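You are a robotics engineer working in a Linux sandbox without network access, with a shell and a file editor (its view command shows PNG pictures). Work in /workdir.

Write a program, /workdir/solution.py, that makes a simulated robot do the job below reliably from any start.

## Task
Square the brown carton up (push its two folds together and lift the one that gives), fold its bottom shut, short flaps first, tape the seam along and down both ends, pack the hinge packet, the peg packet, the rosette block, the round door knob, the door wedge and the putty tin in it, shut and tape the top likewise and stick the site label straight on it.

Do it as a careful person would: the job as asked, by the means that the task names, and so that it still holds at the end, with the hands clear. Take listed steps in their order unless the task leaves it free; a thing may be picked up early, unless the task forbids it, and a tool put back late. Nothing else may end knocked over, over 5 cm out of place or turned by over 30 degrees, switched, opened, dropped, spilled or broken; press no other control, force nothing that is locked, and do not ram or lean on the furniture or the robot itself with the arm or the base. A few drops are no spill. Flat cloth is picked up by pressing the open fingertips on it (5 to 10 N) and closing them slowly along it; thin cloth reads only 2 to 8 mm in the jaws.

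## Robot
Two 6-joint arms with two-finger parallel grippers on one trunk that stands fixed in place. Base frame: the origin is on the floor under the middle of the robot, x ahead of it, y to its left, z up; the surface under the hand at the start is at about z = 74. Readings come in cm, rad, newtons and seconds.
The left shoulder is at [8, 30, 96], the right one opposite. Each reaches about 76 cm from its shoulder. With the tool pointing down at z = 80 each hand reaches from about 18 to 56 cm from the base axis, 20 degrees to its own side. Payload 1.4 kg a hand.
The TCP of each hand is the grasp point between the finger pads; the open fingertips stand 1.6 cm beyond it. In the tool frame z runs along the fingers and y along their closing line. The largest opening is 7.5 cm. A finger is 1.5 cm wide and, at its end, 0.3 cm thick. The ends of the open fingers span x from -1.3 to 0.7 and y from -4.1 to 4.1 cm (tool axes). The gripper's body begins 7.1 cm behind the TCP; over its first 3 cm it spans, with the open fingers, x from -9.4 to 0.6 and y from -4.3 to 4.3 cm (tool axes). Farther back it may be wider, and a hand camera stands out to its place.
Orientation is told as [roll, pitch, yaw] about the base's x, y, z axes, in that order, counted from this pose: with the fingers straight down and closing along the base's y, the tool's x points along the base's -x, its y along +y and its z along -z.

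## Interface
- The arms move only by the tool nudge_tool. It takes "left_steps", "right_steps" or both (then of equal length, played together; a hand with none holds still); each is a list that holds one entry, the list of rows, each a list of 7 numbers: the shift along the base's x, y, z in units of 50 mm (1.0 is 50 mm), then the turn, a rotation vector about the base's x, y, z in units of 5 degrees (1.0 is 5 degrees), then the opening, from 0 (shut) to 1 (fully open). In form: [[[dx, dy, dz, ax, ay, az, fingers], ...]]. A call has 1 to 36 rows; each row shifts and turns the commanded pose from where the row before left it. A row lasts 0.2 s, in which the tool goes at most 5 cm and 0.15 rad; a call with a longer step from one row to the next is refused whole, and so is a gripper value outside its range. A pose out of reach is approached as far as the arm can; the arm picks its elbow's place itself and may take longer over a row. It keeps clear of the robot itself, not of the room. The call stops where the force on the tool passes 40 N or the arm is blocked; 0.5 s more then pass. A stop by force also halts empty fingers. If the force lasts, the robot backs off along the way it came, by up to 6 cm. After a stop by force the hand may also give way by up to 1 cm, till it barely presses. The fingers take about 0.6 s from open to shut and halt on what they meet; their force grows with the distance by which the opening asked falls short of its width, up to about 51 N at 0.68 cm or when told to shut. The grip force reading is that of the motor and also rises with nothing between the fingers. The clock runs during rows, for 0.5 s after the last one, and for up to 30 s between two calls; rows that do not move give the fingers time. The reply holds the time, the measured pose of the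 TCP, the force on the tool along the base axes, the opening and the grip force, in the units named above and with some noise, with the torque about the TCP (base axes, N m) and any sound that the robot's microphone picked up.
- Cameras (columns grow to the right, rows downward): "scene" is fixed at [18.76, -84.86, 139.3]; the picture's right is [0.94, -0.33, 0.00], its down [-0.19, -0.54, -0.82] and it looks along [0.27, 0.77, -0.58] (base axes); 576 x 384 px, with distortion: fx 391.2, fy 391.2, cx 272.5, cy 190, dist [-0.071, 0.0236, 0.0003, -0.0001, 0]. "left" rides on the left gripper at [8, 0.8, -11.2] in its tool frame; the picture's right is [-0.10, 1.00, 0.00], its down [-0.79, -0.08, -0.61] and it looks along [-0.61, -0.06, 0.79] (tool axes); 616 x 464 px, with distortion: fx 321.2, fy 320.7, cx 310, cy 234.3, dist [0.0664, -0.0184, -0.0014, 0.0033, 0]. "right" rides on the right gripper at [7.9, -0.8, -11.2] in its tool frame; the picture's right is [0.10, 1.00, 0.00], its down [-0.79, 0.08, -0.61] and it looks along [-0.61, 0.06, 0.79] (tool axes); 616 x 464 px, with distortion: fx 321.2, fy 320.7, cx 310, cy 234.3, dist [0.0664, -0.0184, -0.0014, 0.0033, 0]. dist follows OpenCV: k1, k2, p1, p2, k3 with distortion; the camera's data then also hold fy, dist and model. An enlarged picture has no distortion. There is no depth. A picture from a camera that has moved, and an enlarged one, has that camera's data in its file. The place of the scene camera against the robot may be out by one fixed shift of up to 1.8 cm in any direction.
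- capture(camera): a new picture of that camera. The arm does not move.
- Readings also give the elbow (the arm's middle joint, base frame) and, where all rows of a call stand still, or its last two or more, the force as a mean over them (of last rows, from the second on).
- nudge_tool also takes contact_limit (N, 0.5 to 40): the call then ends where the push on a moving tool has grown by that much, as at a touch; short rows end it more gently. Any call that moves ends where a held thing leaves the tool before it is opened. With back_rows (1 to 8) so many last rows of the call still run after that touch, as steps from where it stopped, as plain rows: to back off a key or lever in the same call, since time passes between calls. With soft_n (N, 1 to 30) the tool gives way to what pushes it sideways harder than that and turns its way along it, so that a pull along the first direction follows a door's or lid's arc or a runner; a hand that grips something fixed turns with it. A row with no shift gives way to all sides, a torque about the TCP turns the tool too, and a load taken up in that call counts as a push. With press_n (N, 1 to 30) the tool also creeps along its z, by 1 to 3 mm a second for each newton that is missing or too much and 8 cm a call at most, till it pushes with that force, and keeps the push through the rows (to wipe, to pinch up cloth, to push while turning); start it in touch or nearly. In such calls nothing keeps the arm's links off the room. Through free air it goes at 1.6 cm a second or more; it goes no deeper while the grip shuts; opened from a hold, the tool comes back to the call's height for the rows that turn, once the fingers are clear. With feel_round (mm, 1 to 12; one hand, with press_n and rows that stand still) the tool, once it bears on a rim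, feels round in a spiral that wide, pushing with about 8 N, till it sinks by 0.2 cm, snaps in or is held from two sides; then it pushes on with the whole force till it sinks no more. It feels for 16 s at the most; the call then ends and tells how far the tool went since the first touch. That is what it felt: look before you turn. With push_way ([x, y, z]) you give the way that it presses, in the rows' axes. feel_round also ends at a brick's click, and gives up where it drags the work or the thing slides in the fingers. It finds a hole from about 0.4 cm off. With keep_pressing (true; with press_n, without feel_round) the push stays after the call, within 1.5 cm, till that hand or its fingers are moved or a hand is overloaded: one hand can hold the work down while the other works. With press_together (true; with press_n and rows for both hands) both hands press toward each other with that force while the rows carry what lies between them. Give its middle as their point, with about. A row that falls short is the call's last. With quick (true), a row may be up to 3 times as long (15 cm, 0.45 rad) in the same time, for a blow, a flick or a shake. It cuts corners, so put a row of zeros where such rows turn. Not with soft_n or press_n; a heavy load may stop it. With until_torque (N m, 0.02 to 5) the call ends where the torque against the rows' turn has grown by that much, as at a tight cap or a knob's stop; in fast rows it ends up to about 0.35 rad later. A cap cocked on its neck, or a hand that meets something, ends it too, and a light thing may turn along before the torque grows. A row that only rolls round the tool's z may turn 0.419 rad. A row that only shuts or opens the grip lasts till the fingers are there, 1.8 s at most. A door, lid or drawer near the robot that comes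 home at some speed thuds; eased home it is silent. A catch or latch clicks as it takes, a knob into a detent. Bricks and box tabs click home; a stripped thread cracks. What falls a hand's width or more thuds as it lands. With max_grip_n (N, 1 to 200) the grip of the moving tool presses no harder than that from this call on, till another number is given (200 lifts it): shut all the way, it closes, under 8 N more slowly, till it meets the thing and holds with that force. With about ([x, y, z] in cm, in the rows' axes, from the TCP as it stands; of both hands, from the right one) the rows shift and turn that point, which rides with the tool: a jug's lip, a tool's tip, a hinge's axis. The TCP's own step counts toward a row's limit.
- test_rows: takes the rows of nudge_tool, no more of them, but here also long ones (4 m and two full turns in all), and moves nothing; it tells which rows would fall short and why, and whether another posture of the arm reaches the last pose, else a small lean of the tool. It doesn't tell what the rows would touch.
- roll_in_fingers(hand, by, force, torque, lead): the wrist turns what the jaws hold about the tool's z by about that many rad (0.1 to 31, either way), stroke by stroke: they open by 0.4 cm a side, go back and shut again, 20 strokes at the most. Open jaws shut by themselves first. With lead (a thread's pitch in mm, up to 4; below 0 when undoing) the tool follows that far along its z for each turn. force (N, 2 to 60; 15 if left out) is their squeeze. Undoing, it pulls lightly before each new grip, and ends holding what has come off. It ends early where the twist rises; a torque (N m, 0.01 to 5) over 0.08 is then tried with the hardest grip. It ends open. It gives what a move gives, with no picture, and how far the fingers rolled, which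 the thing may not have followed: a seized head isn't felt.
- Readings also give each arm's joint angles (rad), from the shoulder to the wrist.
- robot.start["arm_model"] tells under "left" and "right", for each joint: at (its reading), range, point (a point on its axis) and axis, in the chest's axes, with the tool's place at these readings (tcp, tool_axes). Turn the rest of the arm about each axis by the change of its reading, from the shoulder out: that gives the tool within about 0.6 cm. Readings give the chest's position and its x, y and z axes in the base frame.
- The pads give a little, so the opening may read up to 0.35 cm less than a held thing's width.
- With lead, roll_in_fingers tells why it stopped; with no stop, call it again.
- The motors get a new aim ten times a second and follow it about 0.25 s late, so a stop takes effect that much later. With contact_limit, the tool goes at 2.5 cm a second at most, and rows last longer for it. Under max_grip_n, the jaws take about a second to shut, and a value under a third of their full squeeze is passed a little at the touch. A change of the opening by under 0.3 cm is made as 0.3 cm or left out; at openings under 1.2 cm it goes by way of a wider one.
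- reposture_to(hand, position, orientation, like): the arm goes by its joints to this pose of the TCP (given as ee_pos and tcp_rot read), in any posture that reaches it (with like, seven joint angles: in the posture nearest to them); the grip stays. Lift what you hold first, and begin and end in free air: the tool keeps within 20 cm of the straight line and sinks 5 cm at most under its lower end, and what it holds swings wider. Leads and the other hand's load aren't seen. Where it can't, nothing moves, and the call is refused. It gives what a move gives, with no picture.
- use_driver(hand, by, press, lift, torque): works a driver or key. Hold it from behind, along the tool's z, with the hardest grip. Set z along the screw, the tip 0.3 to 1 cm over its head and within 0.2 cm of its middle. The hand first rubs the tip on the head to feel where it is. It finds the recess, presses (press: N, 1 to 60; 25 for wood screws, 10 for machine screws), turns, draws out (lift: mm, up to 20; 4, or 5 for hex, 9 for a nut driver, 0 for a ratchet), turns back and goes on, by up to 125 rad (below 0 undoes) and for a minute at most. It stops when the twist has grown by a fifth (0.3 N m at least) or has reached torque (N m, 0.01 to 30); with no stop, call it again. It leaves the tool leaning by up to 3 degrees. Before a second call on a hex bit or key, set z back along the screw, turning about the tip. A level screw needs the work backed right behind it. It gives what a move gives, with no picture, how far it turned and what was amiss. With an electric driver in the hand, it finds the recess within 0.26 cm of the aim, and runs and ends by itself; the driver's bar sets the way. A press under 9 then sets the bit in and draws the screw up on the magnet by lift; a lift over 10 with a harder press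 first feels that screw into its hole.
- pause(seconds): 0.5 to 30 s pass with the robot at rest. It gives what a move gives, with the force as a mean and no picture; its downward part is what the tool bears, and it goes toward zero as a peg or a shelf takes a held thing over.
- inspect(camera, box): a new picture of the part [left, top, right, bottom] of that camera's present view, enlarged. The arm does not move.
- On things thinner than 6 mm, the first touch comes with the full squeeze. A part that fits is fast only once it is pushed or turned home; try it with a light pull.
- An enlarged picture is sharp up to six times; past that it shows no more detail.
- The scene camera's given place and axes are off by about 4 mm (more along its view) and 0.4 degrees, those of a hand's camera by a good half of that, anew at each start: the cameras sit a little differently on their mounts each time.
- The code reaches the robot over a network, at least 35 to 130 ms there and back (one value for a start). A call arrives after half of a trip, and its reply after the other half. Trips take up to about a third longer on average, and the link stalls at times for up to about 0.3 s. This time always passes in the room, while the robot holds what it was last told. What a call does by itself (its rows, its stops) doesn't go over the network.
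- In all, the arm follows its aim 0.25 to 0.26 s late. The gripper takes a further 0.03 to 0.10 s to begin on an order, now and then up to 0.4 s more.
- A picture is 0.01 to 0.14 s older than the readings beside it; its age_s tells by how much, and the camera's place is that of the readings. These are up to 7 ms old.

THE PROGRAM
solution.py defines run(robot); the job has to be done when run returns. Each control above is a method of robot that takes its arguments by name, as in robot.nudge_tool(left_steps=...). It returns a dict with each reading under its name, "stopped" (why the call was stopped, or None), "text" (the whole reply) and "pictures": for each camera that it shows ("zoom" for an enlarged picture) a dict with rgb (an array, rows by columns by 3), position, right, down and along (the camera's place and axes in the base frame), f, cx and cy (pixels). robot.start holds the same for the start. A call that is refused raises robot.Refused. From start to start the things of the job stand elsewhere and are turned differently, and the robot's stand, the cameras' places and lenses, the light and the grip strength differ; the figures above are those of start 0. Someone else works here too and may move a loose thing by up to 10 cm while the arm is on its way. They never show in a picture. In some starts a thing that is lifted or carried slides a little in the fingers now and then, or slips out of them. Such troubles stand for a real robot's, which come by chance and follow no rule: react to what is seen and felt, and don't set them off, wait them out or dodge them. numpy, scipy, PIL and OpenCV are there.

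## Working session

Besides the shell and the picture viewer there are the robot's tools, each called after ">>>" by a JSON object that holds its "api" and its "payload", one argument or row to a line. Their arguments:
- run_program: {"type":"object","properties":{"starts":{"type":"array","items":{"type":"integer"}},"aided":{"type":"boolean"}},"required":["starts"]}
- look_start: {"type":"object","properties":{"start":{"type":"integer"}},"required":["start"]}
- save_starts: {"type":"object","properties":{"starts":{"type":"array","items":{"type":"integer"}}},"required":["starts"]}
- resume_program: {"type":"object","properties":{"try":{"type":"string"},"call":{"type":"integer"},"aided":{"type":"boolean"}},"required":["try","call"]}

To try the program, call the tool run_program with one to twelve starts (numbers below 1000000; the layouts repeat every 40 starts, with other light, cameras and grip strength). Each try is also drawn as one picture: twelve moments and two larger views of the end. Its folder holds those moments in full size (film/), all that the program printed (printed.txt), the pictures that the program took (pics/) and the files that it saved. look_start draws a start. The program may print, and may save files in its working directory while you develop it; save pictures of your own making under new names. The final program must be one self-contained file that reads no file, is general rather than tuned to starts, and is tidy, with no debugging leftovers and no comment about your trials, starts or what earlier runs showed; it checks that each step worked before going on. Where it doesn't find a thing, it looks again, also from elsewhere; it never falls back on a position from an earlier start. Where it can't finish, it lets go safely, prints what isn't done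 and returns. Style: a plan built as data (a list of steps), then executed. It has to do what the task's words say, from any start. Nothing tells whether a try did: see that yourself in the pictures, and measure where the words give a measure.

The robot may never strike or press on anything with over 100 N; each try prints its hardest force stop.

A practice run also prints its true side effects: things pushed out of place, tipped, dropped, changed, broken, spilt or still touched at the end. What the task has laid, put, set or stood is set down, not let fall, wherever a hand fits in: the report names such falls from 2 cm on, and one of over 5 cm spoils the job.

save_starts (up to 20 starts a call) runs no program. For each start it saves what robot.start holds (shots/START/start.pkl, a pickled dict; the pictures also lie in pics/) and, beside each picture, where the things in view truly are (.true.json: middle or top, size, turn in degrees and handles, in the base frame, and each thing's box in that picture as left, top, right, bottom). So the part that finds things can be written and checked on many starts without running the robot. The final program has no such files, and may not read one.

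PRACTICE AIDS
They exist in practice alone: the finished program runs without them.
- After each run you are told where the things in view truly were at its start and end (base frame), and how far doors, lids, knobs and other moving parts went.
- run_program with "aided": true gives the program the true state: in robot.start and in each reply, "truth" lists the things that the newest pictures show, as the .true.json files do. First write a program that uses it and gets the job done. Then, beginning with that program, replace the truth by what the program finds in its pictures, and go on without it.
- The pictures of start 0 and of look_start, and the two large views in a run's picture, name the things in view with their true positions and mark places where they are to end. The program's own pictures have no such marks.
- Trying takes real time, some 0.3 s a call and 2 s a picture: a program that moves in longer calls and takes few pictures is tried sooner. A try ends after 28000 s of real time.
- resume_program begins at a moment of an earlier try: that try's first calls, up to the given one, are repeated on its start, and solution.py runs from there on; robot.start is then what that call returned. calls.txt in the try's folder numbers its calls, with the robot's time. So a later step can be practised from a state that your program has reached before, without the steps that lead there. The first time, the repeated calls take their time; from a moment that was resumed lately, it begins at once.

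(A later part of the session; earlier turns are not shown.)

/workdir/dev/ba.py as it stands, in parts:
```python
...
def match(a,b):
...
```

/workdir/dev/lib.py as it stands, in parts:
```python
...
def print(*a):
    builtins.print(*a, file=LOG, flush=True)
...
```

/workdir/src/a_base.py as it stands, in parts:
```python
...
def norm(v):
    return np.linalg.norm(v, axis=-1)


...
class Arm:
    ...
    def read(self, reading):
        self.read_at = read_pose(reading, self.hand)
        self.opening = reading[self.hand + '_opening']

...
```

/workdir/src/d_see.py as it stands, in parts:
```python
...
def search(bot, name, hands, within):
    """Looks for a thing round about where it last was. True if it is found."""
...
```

```bash
cd /workdir; cat src/h_pack.py; sed -n '/== 27/,/FAILED in 35/p' runs/107_start51/log.txt | grep -v "seen \(peg\|door\|hinge\|putty\|round\|ros\)" | cut -c1-170 | head -70
```

```text
# ---------------------------------------------------------------- packing

# Where each thing goes, across and along the carton, what it lies on, and how far it is slid along to get there.
# The short flaps must be able to dip in.
SLOTS = {'hinge packet': (-3.1, 1.0, None, 0), 'peg packet': (3.1, 0, None, 1.7),
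         'rosette block': (-2.9, -7.5, None, 0), 'door wedge': (3.3, -7.9, None, 1.7),
         'round door knob': (3.1, 0, 'peg packet', 0), 'putty tin': (-3.1, 0, 'hinge packet', 0)}
BOTTOM_LAYER = [name for name, slot in SLOTS.items() if not slot[2]]
AFTER = {'peg packet': ['door wedge'], 'round door knob': BOTTOM_LAYER, 'putty tin': BOTTOM_LAYER}


def holding(thing, grip, up=0.0, twist=0.0):
    """The tool pose for a grip (turn against the thing, lean, how far short of its middle) on a thing."""
    yaw, lean, short = grip
    F = turn(Z, thing.yaw + yaw + twist)
    R = F @ rpy(0, -lean)
    pads = level(thing.centre, thing.foot + up + 0.5 + 1.0 * cos(lean) + 0.7 * sin(abs(lean))) - short * F @ X
    return pads - 0.6 * R[:, 2], R


def grips(thing):
    """All grips across a thing, those nearest to its middle first."""
    period, spare = min(TURNS[thing.name], 180) or 15, (thing.size[0] / 2 - 1.3) * bool(TURNS[thing.name])
    found = []
    for yaw in range(0, 360, period):
        heavy = 1.4 * cos(yaw) * (thing.name == 'door wedge')
        found += [(abs(short - heavy) + abs(lean - 20) / 15, (yaw, lean, short)) for lean in range(0, 51, 5)
                  for short in np.arange(-4, 5) * 0.65 if abs(short) <= spare and abs(short - heavy) < 2.7]
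    return [grip for _, grip in sorted(found)]


def free_grip(bot, thing, grip, twist=0.0, spare=0.5):
    """Whether the open hand can come down on a thing, with room to spare."""
    blocks = blocks_of(bot, thing.name)
    poses = [holding(thing, grip, up, twist) for up in (0, 6)]
    beyond = [(p + 1.5 * spare * unit(p - vec(6, 30, 96)), R) for p, R in poses]
    return reach('left', poses + beyond) > spare / 8 and all(clearance(bot, 'left', pose, 7.5, blocks) > spare for pose in poses)


def way_in(box, name, grip):
    """The poses by which the hand lowers a thing into its slot, leaning a little away from the nearer wall."""
    across, along, under, slide = SLOTS[name]
    foot = TABLE + 2 * CARD + (ITEMS[under][2] if under else 0)
    slot = Thing(ITEMS[name], box.place + box.axes @ vec(across, along, 0), box.yaw - 90 - grip[0], foot, name)
    p, R = holding(slot, grip)
    rise, tilt, way = TABLE + 21 - foot, -9 if across > 0 else 6, []
    for up in (*line(rise, 2.8, 7), *[0.4] * bool(slide), 0):
        inward, tilted = (np.interp(up, [2, 9, rise], values) for values in ([0, across - 1.5, across - 1], [tilt, -10, -22]))
        way.append((p + box.axes @ vec(-inward, slide * bool(up), up), turn(box.axes[:, 1], tilted) @ R))
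    return way, slot


def walls_of(box):
    u, v = line(0, 1, 24)[:, None, None], line(0, 1, 11)[:, None]
    return balls(np.vstack([(a + (b - a) * u + (d - a) * v).reshape(-1, 3) for a, b, _, d in box.panels()[:8]]), CARD / 2)


def packing_grips(box, thing):
    """The grips with which the hand fits into the open carton, down to the thing's slot."""
    walls = walls_of(box)

    @cache
    def room_for(lean, short):
        way = way_in(box, thing.name, (0, lean, short))[0]
        hands = [body('left', joints('left', *pose)[0], thing.size[1] + 0.9) for pose in way]
        return min(20 * reach('left', way), *(gap(hand, walls) for hand in hands)) if hands[-1][36, 1] < box.place[1] + LONG else -9

    enough = min(0.45, max(room_for(*grip[1:]) for grip in grips(thing)) - 0.2)
    return [grip for grip in grips(thing) if room_for(*grip[1:]) > enough]


def require_hold(bot, name):
    require(abs(bot.left.opening - ITEMS[name][1] + 0.15) < 0.6, f'the {name} is not in the fingers')


def take(bot, name, grip, twist=0.0):
    """Grips a thing with the left hand and lifts it."""
    def plan():
        thing = bot.things[name]
        require(free_grip(bot, thing, grip, twist, 0.05), f'the {name} cannot be taken as it lies now', Shifted)
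        return dict(left=(*holding(thing, grip, 6, twist), 1)), thing

    _, thing = approach(bot, name, plan)
    bot.known['target'] = name
    bot.go('left', holding(thing, grip, 3, twist), settle=2)
    bot.go('left', holding(thing, grip, 0, twist), step=1, settle=1)
    show(bot, 'low', ['left'])
    bot.go('left', (None, None, 0), rest=4)
    spy_item(bot, name, 'shut', thing)
    require_hold(bot, name)
    p, R = holding(thing, grip)
    ends = [(thing.centre + thing.axes @ X * end * (thing.size[0] - thing.size[1]) / 2 - p) @ R for end in (-1, 1)]
    bot.left.hold(name, balls(ends, thing.size[1] / 2))
    bot.known['taken'] = grip, thing.varied([0, 0, twist])
    del bot.things[name]
    bot.go('left', holding(thing, grip, 6, twist), step=2)


def release(bot, name):
    bot.left.hold(None)
    bot.go('left', (None, None, (ITEMS[name][1] + 0.9) / 7.5), rest=3)


def set_down(bot, grip, place):
    travel(bot, left=(*holding(place, grip, 6), 0))
    bot.go('left', holding(place, grip, 2), settle=2)
    bot.go('left', holding(place, grip, 0), step=0.6, settle=1)
    spy_item(bot, place.name, 'down', place)
    release(bot, place.name)
    bot.things[place.name] = place
    bot.go('left', holding(place, grip, 6))


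def set_by(bot, name, grip, twist):
    """Moves a thing to the nearest place that is out of the way and from which it can be packed."""
    thing, (front, _, left) = bot.things[name], bot.known['edges']
    box = Carton(bot.known['work place'], 0, lower=[90] * 4) if lying(bot) else bot.things['carton']
    wanted, blocks = packing_grips(box, thing), blocks_of(bot, name) + [work_room(bot)]
    places = [Thing(thing.size, vec(6, 30, 0) + turn(Z, bearing) @ X * radius, bearing + angle - grip[0], name=name)
              for radius in range(24, 50, 2) for bearing in range(-10, 61, 5) for angle in (0, 30, -30)]
    places = [place for place in places if place.centre[0] > front + 5 and place.centre[1] < left - 7
              and norm(place.centre - thing.centre) > 2]
    places.sort(key=lambda place: norm(place.centre - thing.centre) - 10 * min(7.5, room(balls([place.centre], 0), blocks)))
    for place in places:
        if free_grip(bot, place, grip, spare=1.0) and any(free_grip(bot, place, later, spare=1.1) for later in wanted[:12]):
            break
    else:
        raise Trouble(f'there is no room to set the {name} by')
    note('set by', name, grip, twist, place.centre, place.yaw)
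    take(bot, name, grip, twist)
    set_down(bot, grip, place)


def work_room(bot):
    return Thing((34, 40, 20), bot.known['work place'])


def put_in(bot, name, grip):
    """Takes a thing and sets it down in its slot."""
    def plan():
        way = way_in(bot.things['carton'], name, grip)[0]
        return dict(left=(*way[0], 0), right=(*bot.right.aim, 1)), way

    note('put in', name, grip)
    take(bot, name, grip)
    before = bot.things['carton']
    approach(bot, 'carton', plan)
    box = bot.things['carton']
    if norm(box.place - before.place) < 1.5:
        bot.things['carton'] = box.but(place=(box.place + before.place) / 2)
    way = plan()[1]
    bot.go('left', *way[:7], step=2, settle=2)
    spy_item(bot, name, 'above', way_in(bot.things['carton'], name, grip)[1])
    bot.go('left', *way[7:], step=0.6, rest=1)
    spy_item(bot, name, 'down', way_in(bot.things['carton'], name, grip)[1]); show(bot, 'down', ['left'])
    release(bot, name)
    bot.go('left', (way[-1][0] + 2.5 * Z,), *way[5::-1], step=2)
    spy_item(bot, name, 'in', way_in(bot.things['carton'], name, grip)[1]); spy(bot, 'in')


def any_grip(bot, thing):
    """A grip and a twist against it with which the thing can be taken at all, if there is one."""
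    return next(((grip, twist) for twist in (0, 15, -15, 25, -25) for grip in grips(thing) if free_grip(bot, thing, grip, twist)), None)


def drag(bot, name):
    """Draws a thing that is too far off for a grip toward the arm, with two fingertips pressed on its top."""
    def plan():
        thing, blocks = bot.things[name], blocks_of(bot, name)
        bearing = heading(thing.centre - vec(6, 30, 0))
        top = thing.centre + 0.6 * turn(Z, bearing) @ X - 1.4 * thing.axes[:, 0] * (name == 'door wedge')
        top[2] = TABLE + min(thing.size[2], 2.2) + 0.8 * (thing.size[2] > 3)
        R = first_in_reach('left', [rpy(0, -lean, bearing) for lean in range(20, 75, 5)], lambda R: [(tip(top + up * Z, R), R) for up in (0, 5)])
        shift = max((-10 * turn(Z, bearing + aside) @ X for aside in (0, 20, -20, 40, -40, 60, -60)),
                    key=lambda shift: min(6.5, room(balls(thing.centre + line(0.3 * shift, shift, 6), 0), blocks)))
        return dict(left=(tip(top + 5 * Z, R), R, 1)), tip(top, R), shift

    _, p, shift = approach(bot, name, plan)
    bot.known['target'] = name
    bot.go('left', (p + 2 * Z, None, 0.25), settle=1)
    bot.go('left', (p,), (p, None, None, -4 * Z), (p + shift,), step=0.8, rest=1)
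    bot.go('left', (None, None, None, NONE), (p + shift + 5 * Z,), step=1.5)
    bot.things[name] = bot.things[name].varied([*shift[:2], 0])
    find(bot, name, hands=['left'])


def bring_nearer(bot, things):
    """Makes one of the things easier to take: sets it by, or drags the nearest one where none can be gripped."""
    for thing in things:
        grip = any_grip(bot, thing)
        if grip:
            return set_by(bot, thing.name, *grip)
    drag(bot, things[0].name)


def clear_work_place(bot):
    """Sets by what lies where the carton is to be made up."""
    for name in [*ITEMS] * 4:
        if work_room(bot).distance(bot.things[name].centre) < 0:
            with suppress(Shifted):
                bring_nearer(bot, [bot.things[name]])


def pack_one(bot):
    """Packs the nearest thing whose turn it is. Where none can be taken as it lies, one is first brought nearer."""
    for _ in range(8):
        waiting = [bot.things[name] for name in ITEMS if name in bot.things]
        due = [thing for thing in waiting if not any(name in bot.things for name in AFTER.get(thing.name, ()))]
        due.sort(key=lambda thing: norm(thing.centre - vec(6, 30, TABLE)))
        with suppress(Shifted):
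            for thing in due:
                for grip in packing_grips(bot.things['carton'], thing):
                    if free_grip(bot, thing, grip):
                        return put_in(bot, thing.name, grip)
            bring_nearer(bot, due)
    raise Trouble('the things cannot be brought within reach')
== 27 stand_up t=513.1 call=248 cpu=2 mb=435
put in hinge packet (0, 5, -0.65)
[low] t=525 l p=[40.3 39.8 76.3] dp=[0.5 0.1 0.2] dR=[ 0. -1.  0.] P=[-0.2 -0.  -0.1] op=7.46 q=[-17  38 106  30  91   8] lag=[ 0  1  0 -1  1  1]
   <shut> t=527 hinge  err [-0.4 -0.2] dz 0.0 yaw 2 tilt 0 op 4.76
   seen xy=[40.1 -0. ] yaw=1 skew=0 up=[-6  0  4 -5] m=-0.01[  0.23   0.56 151.5 ] | err [-0.1 -0.2] -0 sk -1 fl [-5  0  3 -6] lo [90 90 90 90]
   seen xy=[40.   0.2] yaw=0 skew=0 up=[-3  1  5  3] m=0.04[  0.28   0.55 162.64] | err [-0.1 -0. ] -1 sk -1 fl [-1  1  4  2] lo [92 92 90 90]
   <above> t=548 hinge  err [0.3 0.5] dz 1.8 yaw 1 tilt 3 op 4.76
   <down> t=550 hinge  err [0.1 0.6] dz 0.0 yaw 2 tilt 4 op 4.76
[down] t=550 l p=[37.3  0.7 77.7] dp=[ 0.3 -0.1  0.8] dR=[-0. -1.  1.] P=[-0.2 -0.3 -0.1] op=4.76 q=[ 44  52  75  52  83 -45] lag=[ 0  1  1 -1 -1  0]
   <in> t=556 hinge  err [0.1 0.5] dz -0.3 yaw 2 tilt 4 op 5.77
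   <in> t=556 xy=[40.2  0.2] yaw=1 skew=1 up=[-1  0  1  1] lo=[90 90 90 90] op 5.77 7.49
== 28 pack_one t=555.7 call=272 cpu=4 mb=435
put in rosette block (0, 40, 0.0)
[low] t=568 l p=[52.3 38.8 76.3] dp=[0.2 0.3 0.2] dR=[ 0. -1.  0.] P=[-0.9 -0.7  1.4] op=7.46 q=[-11  39 115 -15  89  -1] lag=[ 0  1 -1 -1  1 -1]
   <shut> t=569 roset  err [-0.8  0.1] dz 0.1 yaw 2 tilt 0 op 5.46
   seen xy=[40.2  0.7] yaw=1 skew=0 up=[-3 -2  3  3] m=0.21[  0.42   0.7  105.42] | err [-0.   0.5] -0 sk -1 fl [-2 -2  2  1] lo [90 92 90 90]
   <above> t=584 roset  err [0.1 0.7] dz 1.9 yaw 2 tilt 4 op 5.46
   <down> t=585 roset  err [0.  0.4] dz 0.0 yaw 1 tilt 5 op 5.46
[down] t=585 l p=[37.6 -7.1 77.8] dp=[ 0.2 -0.4  0.9] dR=[-1. -0. -0.] P=[ 0.  -0.7 -1.8] op=5.46 q=[ 42  45  96  11  58 -37] lag=[ 0  2  1  0 -1  1]
   <in> t=591 roset  err [-0.1  0.4] dz 0.0 yaw 2 tilt 0 op 6.47
   <in> t=591 xy=[40.2  0.2] yaw=1 skew=1 up=[-1  0  1  1] lo=[90 90 90 90] op 6.47 7.49
== 29 pack_one t=591.3 call=290 cpu=2 mb=435
put in door wedge (0, 35, 1.3)
[low] t=603 l p=[64.8 41.4 76.4] dp=[ 0.3 -0.1  0.2] dR=[ 0. -1. -0.] P=[ 0.2  0.1 -0.5] op=7.46 q=[-12  65  59  21  83 -10] lag=[ 0  1 -1 -1  1  1]
   <shut> t=605 door   err [-0.2  0.3] dz 0.0 yaw 1 tilt 0 op 3.46
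   seen xy=[40.2  0.6] yaw=2 skew=0 up=[-2 -1  3  1] m=0.16[ 0.37  0.71 99.  ] | err [0.  0.4] 0 sk -1 fl [-1 -1  2  0] lo [90 90 90 90]
   <above> t=618 door   err [-0.2  1.9] dz 1.4 yaw 1 tilt 10 op 3.46
   <down> t=621 door   err [ 0.7 -0.2] dz 0.0 yaw 1 tilt 11 op 3.46
[down] t=621 l p=[44.  -6.1 77.8] dp=[ 0.4 -0.5  0.9] dR=[-1. -1. -0.] P=[ 0.4 -0.7 -1.7] op=3.46 q=[ 40  47  91   9  70 -45] lag=[ 0  2 -1  1  1  0]
   <in> t=626 door   err [ 0.8 -0. ] dz 0.0 yaw 3 tilt 0 op 4.48
   <in> t=626 xy=[40.2  0.2] yaw=1 skew=1 up=[-1  0  1  1] lo=[90 90 90 90] op 4.48 7.49
== 30 pack_one t=626.0 call=308 cpu=3 mb=435
put in peg packet (0, 10, -1.9500000000000002)
[low] t=641 l p=[43.2 56.1 76.5] dp=[0.6 0.2 0.3] dR=[ 1. -1. -0.] P=[-0.2 -0.1 -0.2] op=7.49 q=[-37  51  80  44  99  66] lag=[ 0  1 -1 -1  1 -1]
   <shut> t=643 peg p  err [ 0.1 -0.3] dz 0.0 yaw -1 tilt 1 op 4.3
   seen xy=[40.2  1.3] yaw=1 skew=0 up=[-1 -6  4 -3] m=0.02[  0.26   0.55 139.69] | err [0.  1.1] 0 sk -1 fl [ 1 -6  2 -4] lo [90 90 90 90]
   <above> t=660 peg p  err [-0.3  2. ] dz 1.8 yaw -1 tilt 10 op 4.3
   <down> t=662 peg p  err [0.3 1.8] dz -0.2 yaw 0 tilt 11 op 4.3
[down] t=662 l p=[43.4  0.1 77.6] dp=[0.1 0.9 0.7] dR=[2. 0. 1.] P=[ 1.1 -1.6 -3.1] op=4.3 q=[ 43  52  76  40  91 -46] lag=[ 1  2 -1 -1 -1  1]
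   <in> t=668 peg p  err [0.6 1.7] dz -0.3 yaw -1 tilt 4 op 5.39
   <in> t=668 xy=[40.2  0.2] yaw=1 skew=1 up=[-1  0  1  1] lo=[90 90 90 90] op 5.39 7.49
== 31 pack_one t=667.6 call=328 cpu=2 mb=435
put in round door knob (0, 5, 0.0)
[low] t=679 l p=[51.3 47.9 76.1] dp=[-0.   0.2 -0.1] dR=[ 0. -0.  0.] P=[-0.1 -0.2  0.3] op=7.49 q=[-20  67  50  58  88 -20] lag=[ 0  1 -2  1 -1  1]
   <shut> t=680 round  err [-0.8  0.1] dz 0.0 yaw 0 tilt 0 op 4.62
   seen xy=[40.7  1. ] yaw=-0 skew=0 up=[ 0 -6  2  0] m=0.14[  0.36   0.6  141.83] | err [0.5 0.8] -2 sk -1 fl [ 1 -6  1 -1] lo [90 90 90 90]
   <above> t=694 round  err [-0.2  0. ] dz 2.0 yaw 0 tilt 10 op 4.62
   <down> t=696 round  err [-0.1  0.2] dz -0.3 yaw 0 tilt 10 op 4.62
[down] t=696 l p=[43.6  1.1 80.6] dp=[0.  0.1 0.4] dR=[-0. -0.  0.] P=[0.2 0.1 0. ] op=4.62 q=[ 42  50  74  46  92 -48] lag=[ 0  2  0 -1  0 -1]
   <in> t=700 round  err [0.1 0. ] dz -0.4 yaw 0 tilt 4 op 5.71
   <in> t=700 xy=[40.2  0.2] yaw=1 skew=1 up=[-1  0  1  1] lo=[90 90 90 90] op 5.71 7.49
== 32 pack_one t=700.3 call=346 cpu=2 mb=435
set by putty tin (15, 40, 0.0) 0 [51.11 46.42 75.7 ] 5
[low] t=712 l p=[66.8 51.8 76.4] dp=[0.2 0.1 0.2] dR=[ 0. -1.  0.] P=[-0.4  0.1 -0.2] op=7.49 q=[-20  75  40  24  87  -4] lag=[ 0  2 -2  0 -1  1]
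   <shut> t=713 putty  err [-0.8  0.3] dz 0.0 yaw 0 tilt 0 op 5.25
   <down> t=723 putty  err [-0.8  0.1] dz 0.0 yaw 0 tilt 0 op 5.25
put in putty tin (0, 10, 0.0)
[low] t=734 l p=[50.4 46.3 76.4] dp=[0.1 0.1 0.2] dR=[ 0. -0. -0.] P=[ 0.2  0.1 -0.6] op=7.49 q=[-20  57  69  44  88 -15] lag=[ 0  1 -1  1 -1 -1]
   <shut> t=736 putty  err [-0.2  0.3] dz 0.0 yaw 0 tilt 0 op 5.25
   seen xy=[40.7  0.9] yaw=3 skew=0 up=[ 0 -6  3  0] m=0.13[  0.35   0.61 143.58] | err [0.5 0.7] 2 sk -1 fl [ 2 -6  2 -2] lo [90 90 90 90]
   <above> t=749 putty  err [ 0.5 -0.5] dz 2.0 yaw 0 tilt 3 op 5.25
   <down> t=751 putty  err [ 0.1 -0.7] dz -0.3 yaw 0 tilt 5 op 5.25
[down] t=751 l p=[37.7  0.5 80.2] dp=[ 0.2 -0.3  0.5] dR=[-1. -1.  0.] P=[ 0.1 -0.3 -1.7] op=5.25 q=[ 43  47  78  51  79 -43] lag=[ 0  2  1 -1 -2  0]
   <in> t=757 putty  err [ 0.  -0.7] dz -0.4 yaw 0 tilt 3 op 6.33
   <in> t=757 xy=[40.2  0.2] yaw=1 skew=1 up=[-1  0  1  1] lo=[90 90 90 90] op 6.33 7.49
== 33 pack_one t=756.9 call=381 cpu=2 mb=435
   <over> t=796 xy=[40.2  0.2] yaw=1 skew=1 up=[132 141   3   0] lo=[90 90 90 90] op 7.49 7.49
   seen xy=[39.9  0.8] yaw=1 skew=0 up=[88 92  3  6] m=0.09[  0.3    0.75 183.54] | err [-0.3  0.6] -1 sk -1 fl [8 7 2 5] lo [90 90 90 90]
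== 34 fold_short_flaps t=801.2 call=386 cpu=2 mb=435
   <pinch> t=809 xy=[40.2  0.1] yaw=1 skew=1 up=[80 86 -1  2] lo=[90 90 90 90] op 0.24 0.24
```

```bash
cd /workdir; cat > tmp/pk.py <<'EOF'
import re,sys,glob,numpy as np
num=lambda s:[float(x) for x in re.findall(r'-?\d+\.?\d*',s)]
for f in sorted(sum([glob.glob(f'runs/{r}_start*/log.txt') for r in sys.argv[1:]],[])):
    L=open(f).read().split('\n'); out=[]; last=None; inpack=False; est=None
    for i,l in enumerate(L):
        m=re.match(r'\s+seen xy=\[(.*?)\].*\| err \[(.*?)\]',l)
        if m: last=np.array(num(m[2])); pos=np.array(num(m[1]))
        if l.startswith('== 27'): out.append('ref %4.1f %4.1f'%tuple(last)); est=pos; true=pos-last
        m=re.match(r'\s+<in> t=\d+ (\w+)\s.*err \[(.*?)\]',l)
        if m and est is not None:
            est=(est+pos)/2 if '107' in f or '108' in f else pos
            t=np.array(num(re.search(r'xy=\[(.*?)\]',L[i+1])[1])) if 'xy=' in L[i+1] else true
            e=np.array(num(m[2]))
            out.append(f"{m[1][:3]} f{last[1]:4.1f} p{e[1]:4.1f}" + (' M' if np.linalg.norm(t-true)>.4 else '')); true=t
        if '<over>' in l and est is not None: out.append(re.search(r'up=\[\s*\d+\s+\d+',l)[0]); break
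    if out: print(f[5:-8].ljust(12),' | '.join(out))
EOF
python3 tmp/pk.py 100 101 107
```

```text
100_start1   ref  0.1  0.3 | hin f 0.1 p-0.5 | ros f-0.2 p-0.6 | doo f-0.2 p 0.2 | peg f 0.1 p 0.2 | put f 0.2 p-0.6 | rou f-0.2 p-0.8 | up=[154 141
100_start10  ref  0.1 -0.0 | hin f-0.1 p 0.0 | ros f-0.1 p 0.3 | doo f-0.1 p-0.8 M | peg f-0.1 p-0.1 | put f-0.2 p 0.1 | rou f-0.2 p-0.2 | up=[154 141
100_start11  ref -0.0  0.1 | hin f 0.1 p 0.2 | ros f 0.1 p-0.6 M | doo f 0.1 p 0.1
100_start12  ref  0.3 -0.1 | hin f-0.6 p 0.4 | ros f-0.3 p 0.6
100_start3   ref -0.0  0.2 | hin f 0.1 p-0.3 | doo f-0.2 p 0.0 M | peg f-0.1 p-0.2 | ros f-0.3 p-0.8 | rou f-0.3 p 0.1 | put f-0.1 p-0.8 | up=[150 113
100_start4   ref  0.0  0.1 | hin f 0.4 p 0.0 | doo f 0.1 p 0.6 | ros f 0.1 p-0.2 | peg f 0.2 p 0.7 | rou f 0.3 p-0.7 | put f 0.2 p-0.1 | up=[153 141
100_start5   ref  0.1  0.2 | ros f 0.0 p 0.1 | doo f 0.0 p 0.0 | peg f-0.0 p 0.2 | hin f 0.0 p 0.2 | rou f 0.1 p-0.1 | put f-0.0 p-0.3 | up=[153 141
100_start6   ref -0.1  0.3 | hin f 0.1 p-0.2 M | ros f 0.3 p-1.0 M
101_start13  ref -0.1  0.2 | hin f 0.2 p-0.4 | doo f 0.2 p 0.1 | peg f 0.2 p 1.1 | ros f 0.1 p 0.1 | rou f 0.1 p 0.2 | put f 0.2 p-0.2 | up=[153 141
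101_start14  ref  0.0  0.0 | ros f-0.0 p-0.0 | doo f-0.1 p-0.1 M | hin f 0.0 p 0.0 | peg f 1.0 p 0.8 | rou f 0.1 p 0.5 | put f 0.1 p 0.4 | up=[132 141
101_start16  ref  0.0  0.2 | hin f 0.2 p-0.0 | doo f 0.3 p 0.4 | ros f 0.3 p-0.2 | peg f-0.0 p 0.4 | rou f 0.2 p-1.0 | put f 0.3 p-1.0 | up=[153 141
101_start18  ref -0.0  0.3 | hin f-0.2 p-0.3 | ros f-0.0 p-0.2 | doo f 0.2 p 0.9 | peg f 0.4 p 0.4 | put f 0.2 p-0.6 | rou f 0.2 p-0.7 | up=[153 141
101_start19  ref  0.1 -0.0 | hin f-0.2 p 0.2 | ros f-0.1 p-0.1 | doo f-0.2 p 0.3 | peg f-0.2 p 0.7 | put f-0.2 p-0.1 | rou f-0.1 p-0.1 | up=[154 141
101_start41  ref  0.0  0.4 | ros f-0.0 p-0.2 | hin f 0.1 p-0.5 | doo f-0.0 p 0.2 | peg f 0.2 p 0.7 | put f 0.5 p-0.6 | rou f 0.1 p-0.2 | up=[154 141
101_start46  ref -0.0  0.3 | hin f-0.1 p-0.2 | doo f 0.3 p 0.2 | ros f 0.1 p 0.2 | peg f-0.1 p-0.0 | rou f-0.1 p 0.3 | put f 0.1 p 0.2 | up=[153 141
107_start42  ref -0.2 -0.2 | ros f 0.2 p 0.6 | hin f 0.1 p-0.2 | doo f 0.1 p 0.1 | peg f 0.5 p 0.2 | rou f 0.3 p-0.3 | put f 0.1 p-0.5 | up=[151 141
107_start43  ref -0.0  0.1 | hin f 0.4 p-0.4 | doo f-0.1 p 0.8 | peg f 0.5 p 0.7 | ros f-0.1 p-0.1 | rou f-0.2 p 0.3 | put f-0.1 p-0.3 | up=[153 141
107_start47  ref  0.0  0.1 | doo f 0.0 p 1.0 | peg f 0.5 p 0.6 | hin f 0.5 p 0.3 | ros f 0.0 p 0.1 | put f-0.1 p-0.2 | rou f-0.1 p-0.1 | up=[153 141
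107_start48  ref  0.1 -0.0 | hin f 0.2 p-0.3 | ros f-0.0 p-0.2 | doo f-0.0 p 1.1 | peg f 0.1 p 0.5 | rou f-0.1 p 0.2 | put f-0.1 p 0.3 | up=[152 141
107_start49  ref -0.2  0.1 | hin f 0.2 p-0.4 | ros f 0.1 p 0.2 | doo f 0.1 p 0.2
107_start51  ref -0.1  0.3 | hin f-0.0 p 0.5 | ros f 0.5 p 0.4 | doo f 0.4 p-0.0 | peg f 1.1 p 1.7 | rou f 0.8 p 0.0 | put f 0.7 p-0.7 | up=[132 141
107_start52  ref  0.3 -0.2 | hin f 0.0 p-0.3 | ros f 0.0 p 0.2 | doo f 0.0 p 0.2 | peg f 0.7 p 0.8 | put f-0.1 p 0.0 | rou f-0.1 p 0.1 | up=[153 141
107_start53  ref  0.0  0.1 | hin f 0.0 p-0.1 | doo f 0.0 p 0.4 | peg f 0.1 p 0.4 | ros f 0.1 p 0.0 | rou f 0.1 p 0.1 | put f 0.1 p-0.4 | up=[153 141
```

```bash
cd /workdir; for f in runs/10[017]_start*/log.txt; do echo -n "$f "; grep "<above>" $f | sed 's/.*t=[0-9]* \(...\).*dz \([-0-9.]*\).*/\1 \2/' | tr '\n' ' '; grep "^\[down" $f | sed 's/.*dp=\[\([^]]*\)\].*/\1/' | awk '{printf "%s ", $3}'; echo; done; sed -n '/== 30/,$p' runs/107_start49/log.txt | cut -c1-230 | head -60
```

```text
runs/100_start1/log.txt hin 1.4 ros 1.9 doo 2.5 peg 1.9 put 2.1 rou 1.8 0.4 0.9 0.4 0.6 0.2 0.1 
runs/100_start10/log.txt hin 1.9 ros 2.1 doo 1.8 peg 2.4 put 2.3 rou 1.7 0.3 0.6 0.9 0.2 0.2 0.2 
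runs/100_start11/log.txt hin 2.2 ros 1.9 doo 1.5 0.5 1. 0.7 
runs/100_start12/log.txt hin 2.4 ros 1.9 0.5 0.9 
runs/100_start3/log.txt hin 2.2 doo 2.0 peg 2.4 ros 3.0 rou 2.2 put 1.6 0.3 0.8 0.4 0.1 0.2 0.3 
runs/100_start4/log.txt hin 2.0 doo 2.3 ros 1.5 peg 1.4 rou 1.2 put 1.5 0.1 0.5 0.9 1. 0.5 0.6 
runs/100_start5/log.txt ros 1.8 doo 1.6 peg 2.0 hin 2.0 rou 1.4 put 2.3 0.4 0.6 0.4 0.3 0.6 0.2 
runs/100_start6/log.txt hin 2.3 ros 3.4 0.6 0. 
runs/101_start13/log.txt hin 2.7 doo 2.1 peg 2.4 ros 2.0 rou 1.8 put 2.4 0.2 0.7 0.3 0.7 0.2 0.3 
runs/101_start14/log.txt ros 2.9 doo 2.1 hin 2.0 peg 2.2 rou 1.8 put 2.4 0.3 0.6 0.4 0.4 0.1 0.1 
runs/101_start15/log.txt 
runs/101_start16/log.txt hin 2.4 doo 1.8 ros 2.3 peg 2.0 rou 2.3 put 2.3 0.3 0.9 0.4 0.5 0.2 0.1 
runs/101_start18/log.txt hin 2.1 ros 2.8 doo 2.3 peg 0.1 put 1.9 rou 2.3 0.5 0.1 0.4 2.3 0.1 0.1 
runs/101_start19/log.txt hin 2.2 ros 2.2 doo 0.7 peg 2.3 put 2.7 rou 1.8 0.3 0.7 1.5 0.3 -0.1 0.4 
runs/101_start41/log.txt ros 1.7 hin 3.0 doo 1.9 peg 1.9 put 1.9 rou 2.0 1. 0.1 0.6 0.4 0.3 0.5 
runs/101_start43/log.txt 
runs/101_start46/log.txt hin 2.3 doo 2.1 ros 1.8 peg 1.8 rou 1.9 put 2.2 0.4 0.7 0.5 0.6 0.2 -0. 
runs/101_start9/log.txt 
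runs/107_start42/log.txt ros 2.3 hin 2.1 doo 2.4 peg 1.9 rou 2.3 put 2.6 0.3 0.1 0.2 0.6 0.1 -0. 
runs/107_start43/log.txt hin 2.1 doo 2.2 peg 2.6 ros 1.9 rou 1.7 put 2.3 0.4 0.7 0.3 0.5 0.3 0.1 
runs/107_start47/log.txt doo 2.6 peg 2.5 hin 2.2 ros 2.2 put 2.7 rou 2.5 0.3 0.3 0.3 0.5 -0.1 -0. 
runs/107_start48/log.txt hin 2.2 ros 2.5 doo 1.8 peg 2.3 rou 2.4 put 2.1 0.3 0.4 0.9 0.5 -0. 0.3 
runs/107_start49/log.txt hin 2.3 ros 2.4 doo 2.8 0.3 0.4 0.1 
runs/107_start51/log.txt hin 1.8 ros 1.9 doo 1.4 peg 1.8 rou 2.0 put 2.0 0.8 0.9 0.9 0.7 0.4 0.5 
runs/107_start52/log.txt hin 2.4 ros 1.9 doo 1.6 peg 1.9 put 1.6 rou 1.7 0.2 0.8 0.9 0.6 0.4 0.5 
runs/107_start53/log.txt hin 1.8 doo 1.9 peg 1.9 ros 1.8 rou 2.0 put 1.9 0.5 0.8 0.5 0.3 0.3 0.7 
== 30 pack_one t=614.2 call=307 cpu=3 mb=426
   seen peg packet [72.6 46.9] 102 m=0.15[ 0.93  0.64 25.32] | err [0.3 0. ] -0
   !! t=626 stopped in row 13 (left hand): the force on the tool passed its limit at 40 N (the readings are from after the stop); the commanded pose is now the measured one || stopped in row 13 (left hand): the force on the tool p
FAILED in 31 pack_one t=626 call=312 Trouble('a move was stopped')  | send:294 < send:2417 < move:338 < go:370 < drag:2052 < bring_nearer:2064 < pack_one:2086
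[fail] t=626 l p=[66.6 45.2 75.7] dp=[0. 0. 0.] dR=[0. 0. 0.] P=[0. 0. 0.] op=1.85 q=[-14  64  68   1  90   0] lag=[0 0 0 0 0 0]
[fail] t=626 r p=[ 29.5 -19.7 103.2] dp=[0. 0. 0.] dR=[0. 0. 0.] P=[0. 0. 0.] op=7.49 q=[ 17 -21 112  60  72 -33] lag=[0 0 0 0 0 0]
   seen xy=[42.7  2.4] yaw=5 skew=1 up=[-10  -2   3  -1] m=0.17[  0.37   0.83 211.74] | err [-0.1 -0. ] 1 sk -1 fl [-8 -2  1 -3] lo [90 90 90 90]
== -1 recover t=638.9 call=319 cpu=2 mb=426
   seen peg packet [75.  47.7] 102 m=0.12[ 0.43  0.67 23.65] | err [2.8 0.9] -1
   seen peg packet [72. 47.] 102 m=0.18[ 0.99  0.68 15.63] | err [-0.2  0.2] -1
   seen peg packet [72.3 47.1] 103 m=0.15[ 0.97  0.62 16.71] | err [0.  0.3] -0
   !! t=654 stopped in row 13 (left hand): the force on the tool passed its limit at 40 N (the readings are from after the stop); the commanded pose is now the measured one || stopped in row 13 (left hand): the force on the tool p
FAILED in 31 pack_one t=654 call=330 Trouble('a move was stopped')  | send:294 < send:2417 < move:338 < go:370 < drag:2052 < bring_nearer:2064 < pack_one:2086
[fail] t=654 l p=[66.8 45.2 75.7] dp=[0. 0. 0.] dR=[0. 0. 0.] P=[0. 0. 0.] op=1.89 q=[-14  65  68   0  90   0] lag=[0 0 0 0 0 0]
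[fail] t=654 r p=[ 28.8 -17.5 103.5] dp=[0. 0. 0.] dR=[0. 0. 0.] P=[0. 0. 0.] op=7.49 q=[ 23 -20 111  60  74 -28] lag=[0 0 0 0 0 0]
   seen xy=[42.7  2.3] yaw=5 skew=1 up=[-12   0   2  -1] m=0.20[  0.39   0.85 206.96] | err [-0.2 -0.1] 1 sk -1 fl [-10   0   1  -3] lo [90 90 90 90]
== -1 recover t=666.5 call=337 cpu=2 mb=426
   seen peg packet [73.1 47.4] 103 m=0.12[ 0.91  0.59 23.2 ] | err [0.8 0.5] -1
   seen peg packet [72.5 46.8] 103 m=0.16[ 0.8   0.68 25.65] | err [ 0.3 -0.1] -1
   seen peg packet [72.7 46.9] 103 m=0.15[ 0.93  0.63 24.53] | err [0.4 0. ] -1
   seen peg packet [72. 47.] 103 m=0.16[ 0.8   0.67 25.63] | err [-0.2  0.2] -0
   seen peg packet [72.5 47.2] 103 m=0.18[ 0.95  0.69 24.58] | err [0.2 0.4] -1
   seen peg packet [72.6 46.8] 103 m=0.18[ 0.82  0.7  25.65] | err [ 0.3 -0. ] -0
   seen peg packet [74.9 47.4] 102 m=0.13[ 0.41  0.69 25.  ] | err [2.6 0.6] -1
   seen peg packet [71.9 46.6] 103 m=0.19[ 0.93  0.79 12.67] | err [-0.4 -0.2] -1
   seen peg packet [72.4 46.8] 104 m=0.13[ 0.96  0.6  18.12] | err [ 0.2 -0. ] -0
   seen peg packet [72.3 47. ] 104 m=0.19[ 0.82  0.72 25.65] | err [0.  0.2] -0
   seen peg packet [72.5 47.2] 104 m=0.15[ 0.96  0.63 24.64] | err [0.2 0.4] -0
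   seen peg packet [72.3 47.2] 104 m=0.17[ 0.83  0.69 25.65] | err [0.1 0.3] 0
   seen peg packet [72.9 47.3] 104 m=0.10[ 0.89  0.56 23.43] | err [0.6 0.5] -0
   !! t=754 stopped in row 13 (left hand): the force on the tool passed its limit at 40 N (the readings are from after the stop); the commanded pose is now the measured one || stopped in row 13 (left hand): the force on the tool p
FAILED in 31 pack_one t=754 call=388 Trouble('a move was stopped')  | send:294 < send:2417 < move:338 < go:370 < drag:2052 < bring_nearer:2064 < pack_one:2086
[fail] t=754 l p=[66.7 45.5 75.7] dp=[0. 0. 0.] dR=[0. 0. 0.] P=[0. 0. 0.] op=1.84 q=[-14  65  67   1  90   0] lag=[0 0 0 0 0 0]
[fail] t=754 r p=[ 29.  -17.3 103.8] dp=[0. 0. 0.] dR=[0. 0. 0.] P=[0. 0. 0.] op=7.49 q=[ 23 -20 111  59  73 -29] lag=[0 0 0 0 0 0]
GAVE UP pack thing 4 of 6 Trouble('a move was stopped')
```

```bash
cd /workdir; sed -n '/== 32/,/== 33/p' runs/107_start42/log.txt | cut -c1-200 | head -70
```

```text
== 32 pack_one t=1028.5 call=532 cpu=2 mb=425
set by putty tin (15, 45, 0.0) 0 [51.11 46.42 75.7 ] 5
   seen putty tin [69.9 51.4] 0 m=0.13[ 0.87  0.61 14.26] | err [0.9 1. ] 0
   !! t=1036 stopped in row 2 (left hand): the force on the tool passed its limit at 40 N (the readings are from after the stop); the commanded pose is now the measured one || stopped in row 2 (left h
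FAILED in 33 pack_one t=1036 call=536 Trouble('a move was stopped')  | send:294 < send:2417 < settle:367 < move:340 < go:370 < take:1956 < set_by:2001 < bring_nearer:2063 < pack_one:2086
[fail] t=1036 l p=[69.5 51.6 78.6] dp=[0. 0. 0.] dR=[0. 0. 0.] P=[0. 0. 0.] op=7.5 q=[-19  80  29  26  87  -3] lag=[0 0 0 0 0 0]
[fail] t=1036 r p=[ 29.2 -20.1 102.8] dp=[0. 0. 0.] dR=[0. 0. 0.] P=[0. 0. 0.] op=7.5 q=[ 17 -20 112  61  72 -34] lag=[0 0 0 0 0 0]
   seen xy=[43.1 -2.4] yaw=-4 skew=1 up=[-3 -3  3 -1] m=0.25[  0.44   0.88 205.75] | err [-0.4 -0.8] -1 sk -1 fl [-2 -2  2 -2] lo [90 90 90 90]
== -1 recover t=1048.8 call=543 cpu=2 mb=425
set by putty tin (0, 50, 0.0) 0 [51.11 46.42 75.7 ] 20
   seen putty tin [71.4 51. ] 0 m=0.08[0.69 0.7  9.63] | err [2.3 0.5] 0
   seen putty tin [70.2 50.8] 0 m=0.08[0.85 0.83 8.6 ] | err [1.2 0.3] 0
   seen putty tin [68.9 50.5] 0 m=0.15[ 0.82  0.65 15.47] | err [-0.1  0.1] 0
set by putty tin (15, 45, 0.0) 0 [51.11 46.42 75.7 ] 5
   seen putty tin [80.3 53.2] 0 m=0.15[ 0.44  0.75 13.19] | err [11.3  2.7] 0
   !! t=1076 stopped (left hand): the force on the tool passed its limit at 40 N (the readings are from after the stop); the commanded pose is now the measured one || stopped (left hand): the force on
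   seen putty tin [76.7 52.3] 0 m=0.06[0.71 0.55 9.51] | err [7.6 1.8] 0
   seen putty tin [69.6 52.1] 0 m=-0.13[0.91 0.18 2.59] | err [0.6 1.6] 0
   seen putty tin [69.2 50.6] 0 m=0.16[ 0.79  0.67 16.67] | err [0.2 0.1] 0
   seen putty tin [76.9 52.3] 0 m=0.17[ 0.38  0.78 14.38] | err [7.8 1.9] 0
   seen putty tin [74.9 51.6] 0 m=-0.00[0.81 0.9  5.01] | err [5.9 1.1] 0
   seen putty tin [68.3 50.1] 0 m=0.11[ 0.73  0.74 10.4 ] | err [-0.7 -0.4] 0
FAILED in 33 pack_one t=1092 call=573 Trouble('the putty tin does not stay in one place')  | approach:1208 < drag:2049 < bring_nearer:2064 < pack_one:2086
[fail] t=1092 l p=[67.6 50.2 83.4] dp=[-0.3  0.3  0.2] dR=[-0.  1.  1.] P=[ 2.8  0.7 -1. ] op=7.47 q=[-18  66  45  25  91   0] lag=[ 0  0  2 -4  0  0]
[fail] t=1092 r p=[ 29.6 -21.1 103.6] dp=[0.1 0.1 0.5] dR=[ 0. -1.  0.] P=[ 0.6  0.1 -2.1] op=7.5 q=[ 13 -20 110  63  69 -38] lag=[ 0 -1  0 -1 -1 -1]
   seen xy=[43.  -2.3] yaw=-4 skew=1 up=[-8 -3  4 -1] m=0.26[  0.45   0.85 206.36] | err [-0.4 -0.7] -1 sk -1 fl [-6 -2  2 -2] lo [90 90 90 90]
== -1 recover t=1104.3 call=579 cpu=2 mb=425
set by putty tin (0, 45, 0.0) 0 [51.11 46.42 75.7 ] 20
   seen putty tin [69.6 51.1] 0 m=0.15[ 0.89  0.64 14.61] | err [0.6 0.6] 0
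set by putty tin (0, 50, 0.0) 0 [51.11 46.42 75.7 ] 20
   seen putty tin [79.7 49.8] 0 m=0.15[ 0.44  0.72 13.42] | err [10.7 -0.6] 0
   seen putty tin [82.4 55.1] 0 m=-0.11[ 0.34  0.3  12.05] | err [13.3  4.6] 0
   seen putty tin [81.2 36.7] 0 m=-0.18[ 0.18  0.21 16.6 ] | err [ 15.3 -12.7] 0
   seen putty tin [66.6 49.5] 0 m=0.01[ 0.31  0.5  32.09] | err [0.8 0.2] 0
   seen putty tin [67.3 49.8] 0 m=0.12[ 0.61  0.78 11.34] | err [1.4 0.4] 0
   seen putty tin [58.2 46.4] 0 m=0.16[ 0.77  0.69 17.41] | err [-0.2 -0.3] 0
set by putty tin (0, 20, 0.0) 0 [52.36 42.42 75.7 ] 15
   seen putty tin [59.5 47.1] 0 m=0.19[ 0.86  0.72 17.98] | err [1.1 0.4] 0
[low] t=1141 l p=[59.3 47.1 75.9] dp=[ 0.  -0.1 -0.3] dR=[0. 0. 0.] P=[-0.  -0.2  0.7] op=7.5 q=[-18  72  40  48  84 -17] lag=[ 0 -1  1 -1 -1  1]
   <shut> t=1143 putty  err [-1.1 -0.1] dz 0.1 yaw 0 tilt 0 op 5.2
   <down> t=1152 putty  err [-0.6 -0.2] dz 0.1 yaw 0 tilt 1 op 5.2
put in putty tin (0, 10, 0.0)
   seen putty tin [51.2 42.2] 15 m=0.09[ 0.84  0.56 19.2 ] | err [-0.4 -0. ] 0
[low] t=1160 l p=[51.4 42.1 76.3] dp=[ 0.3 -0.1  0.1] dR=[ 0. -1. -0.] P=[-0.3  0.1  0.4] op=7.5 q=[-15  55  73  41  90   0] lag=[ 0  1  0  0 -1  1]
   <shut> t=1162 putty  err [0.4 0. ] dz 0.0 yaw 0 tilt 0 op 5.27
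   seen xy=[43.3 -1.4] yaw=-2 skew=1 up=[-2 -2  7  1] m=0.16[  0.4    0.61 140.97] | err [-0.2  0.1] 1 sk -1 fl [-1  0  6  0] lo [90 90 90 90]
   <above> t=1175 putty  err [ 0.4 -0.2] dz 2.6 yaw 0 tilt 3 op 5.27
   <down> t=1177 putty  err [ 0.2 -0.4] dz -0.2 yaw 0 tilt 4 op 5.27
[down] t=1177 l p=[40.4 -2.  79.7] dp=[ 0.3 -0.3 -0. ] dR=[-1. -1. -0.] P=[-0.3 -0.2  1. ] op=5.27 q=[ 43  57  61  59  78 -49] lag=[ 0  1  0 -1 -1  0]
   <in> t=1182 putty  err [ 0.1 -0.5] dz -0.4 yaw 0 tilt 3 op 6.26
   <in> t=1182 xy=[43.5 -1.6] yaw=-3 skew=2 up=[-2 -1  1  1] lo=[90 90 90 90] op 6.26 7.5
== 33 pack_one t=1182.0 call=635 cpu=7 mb=425
```

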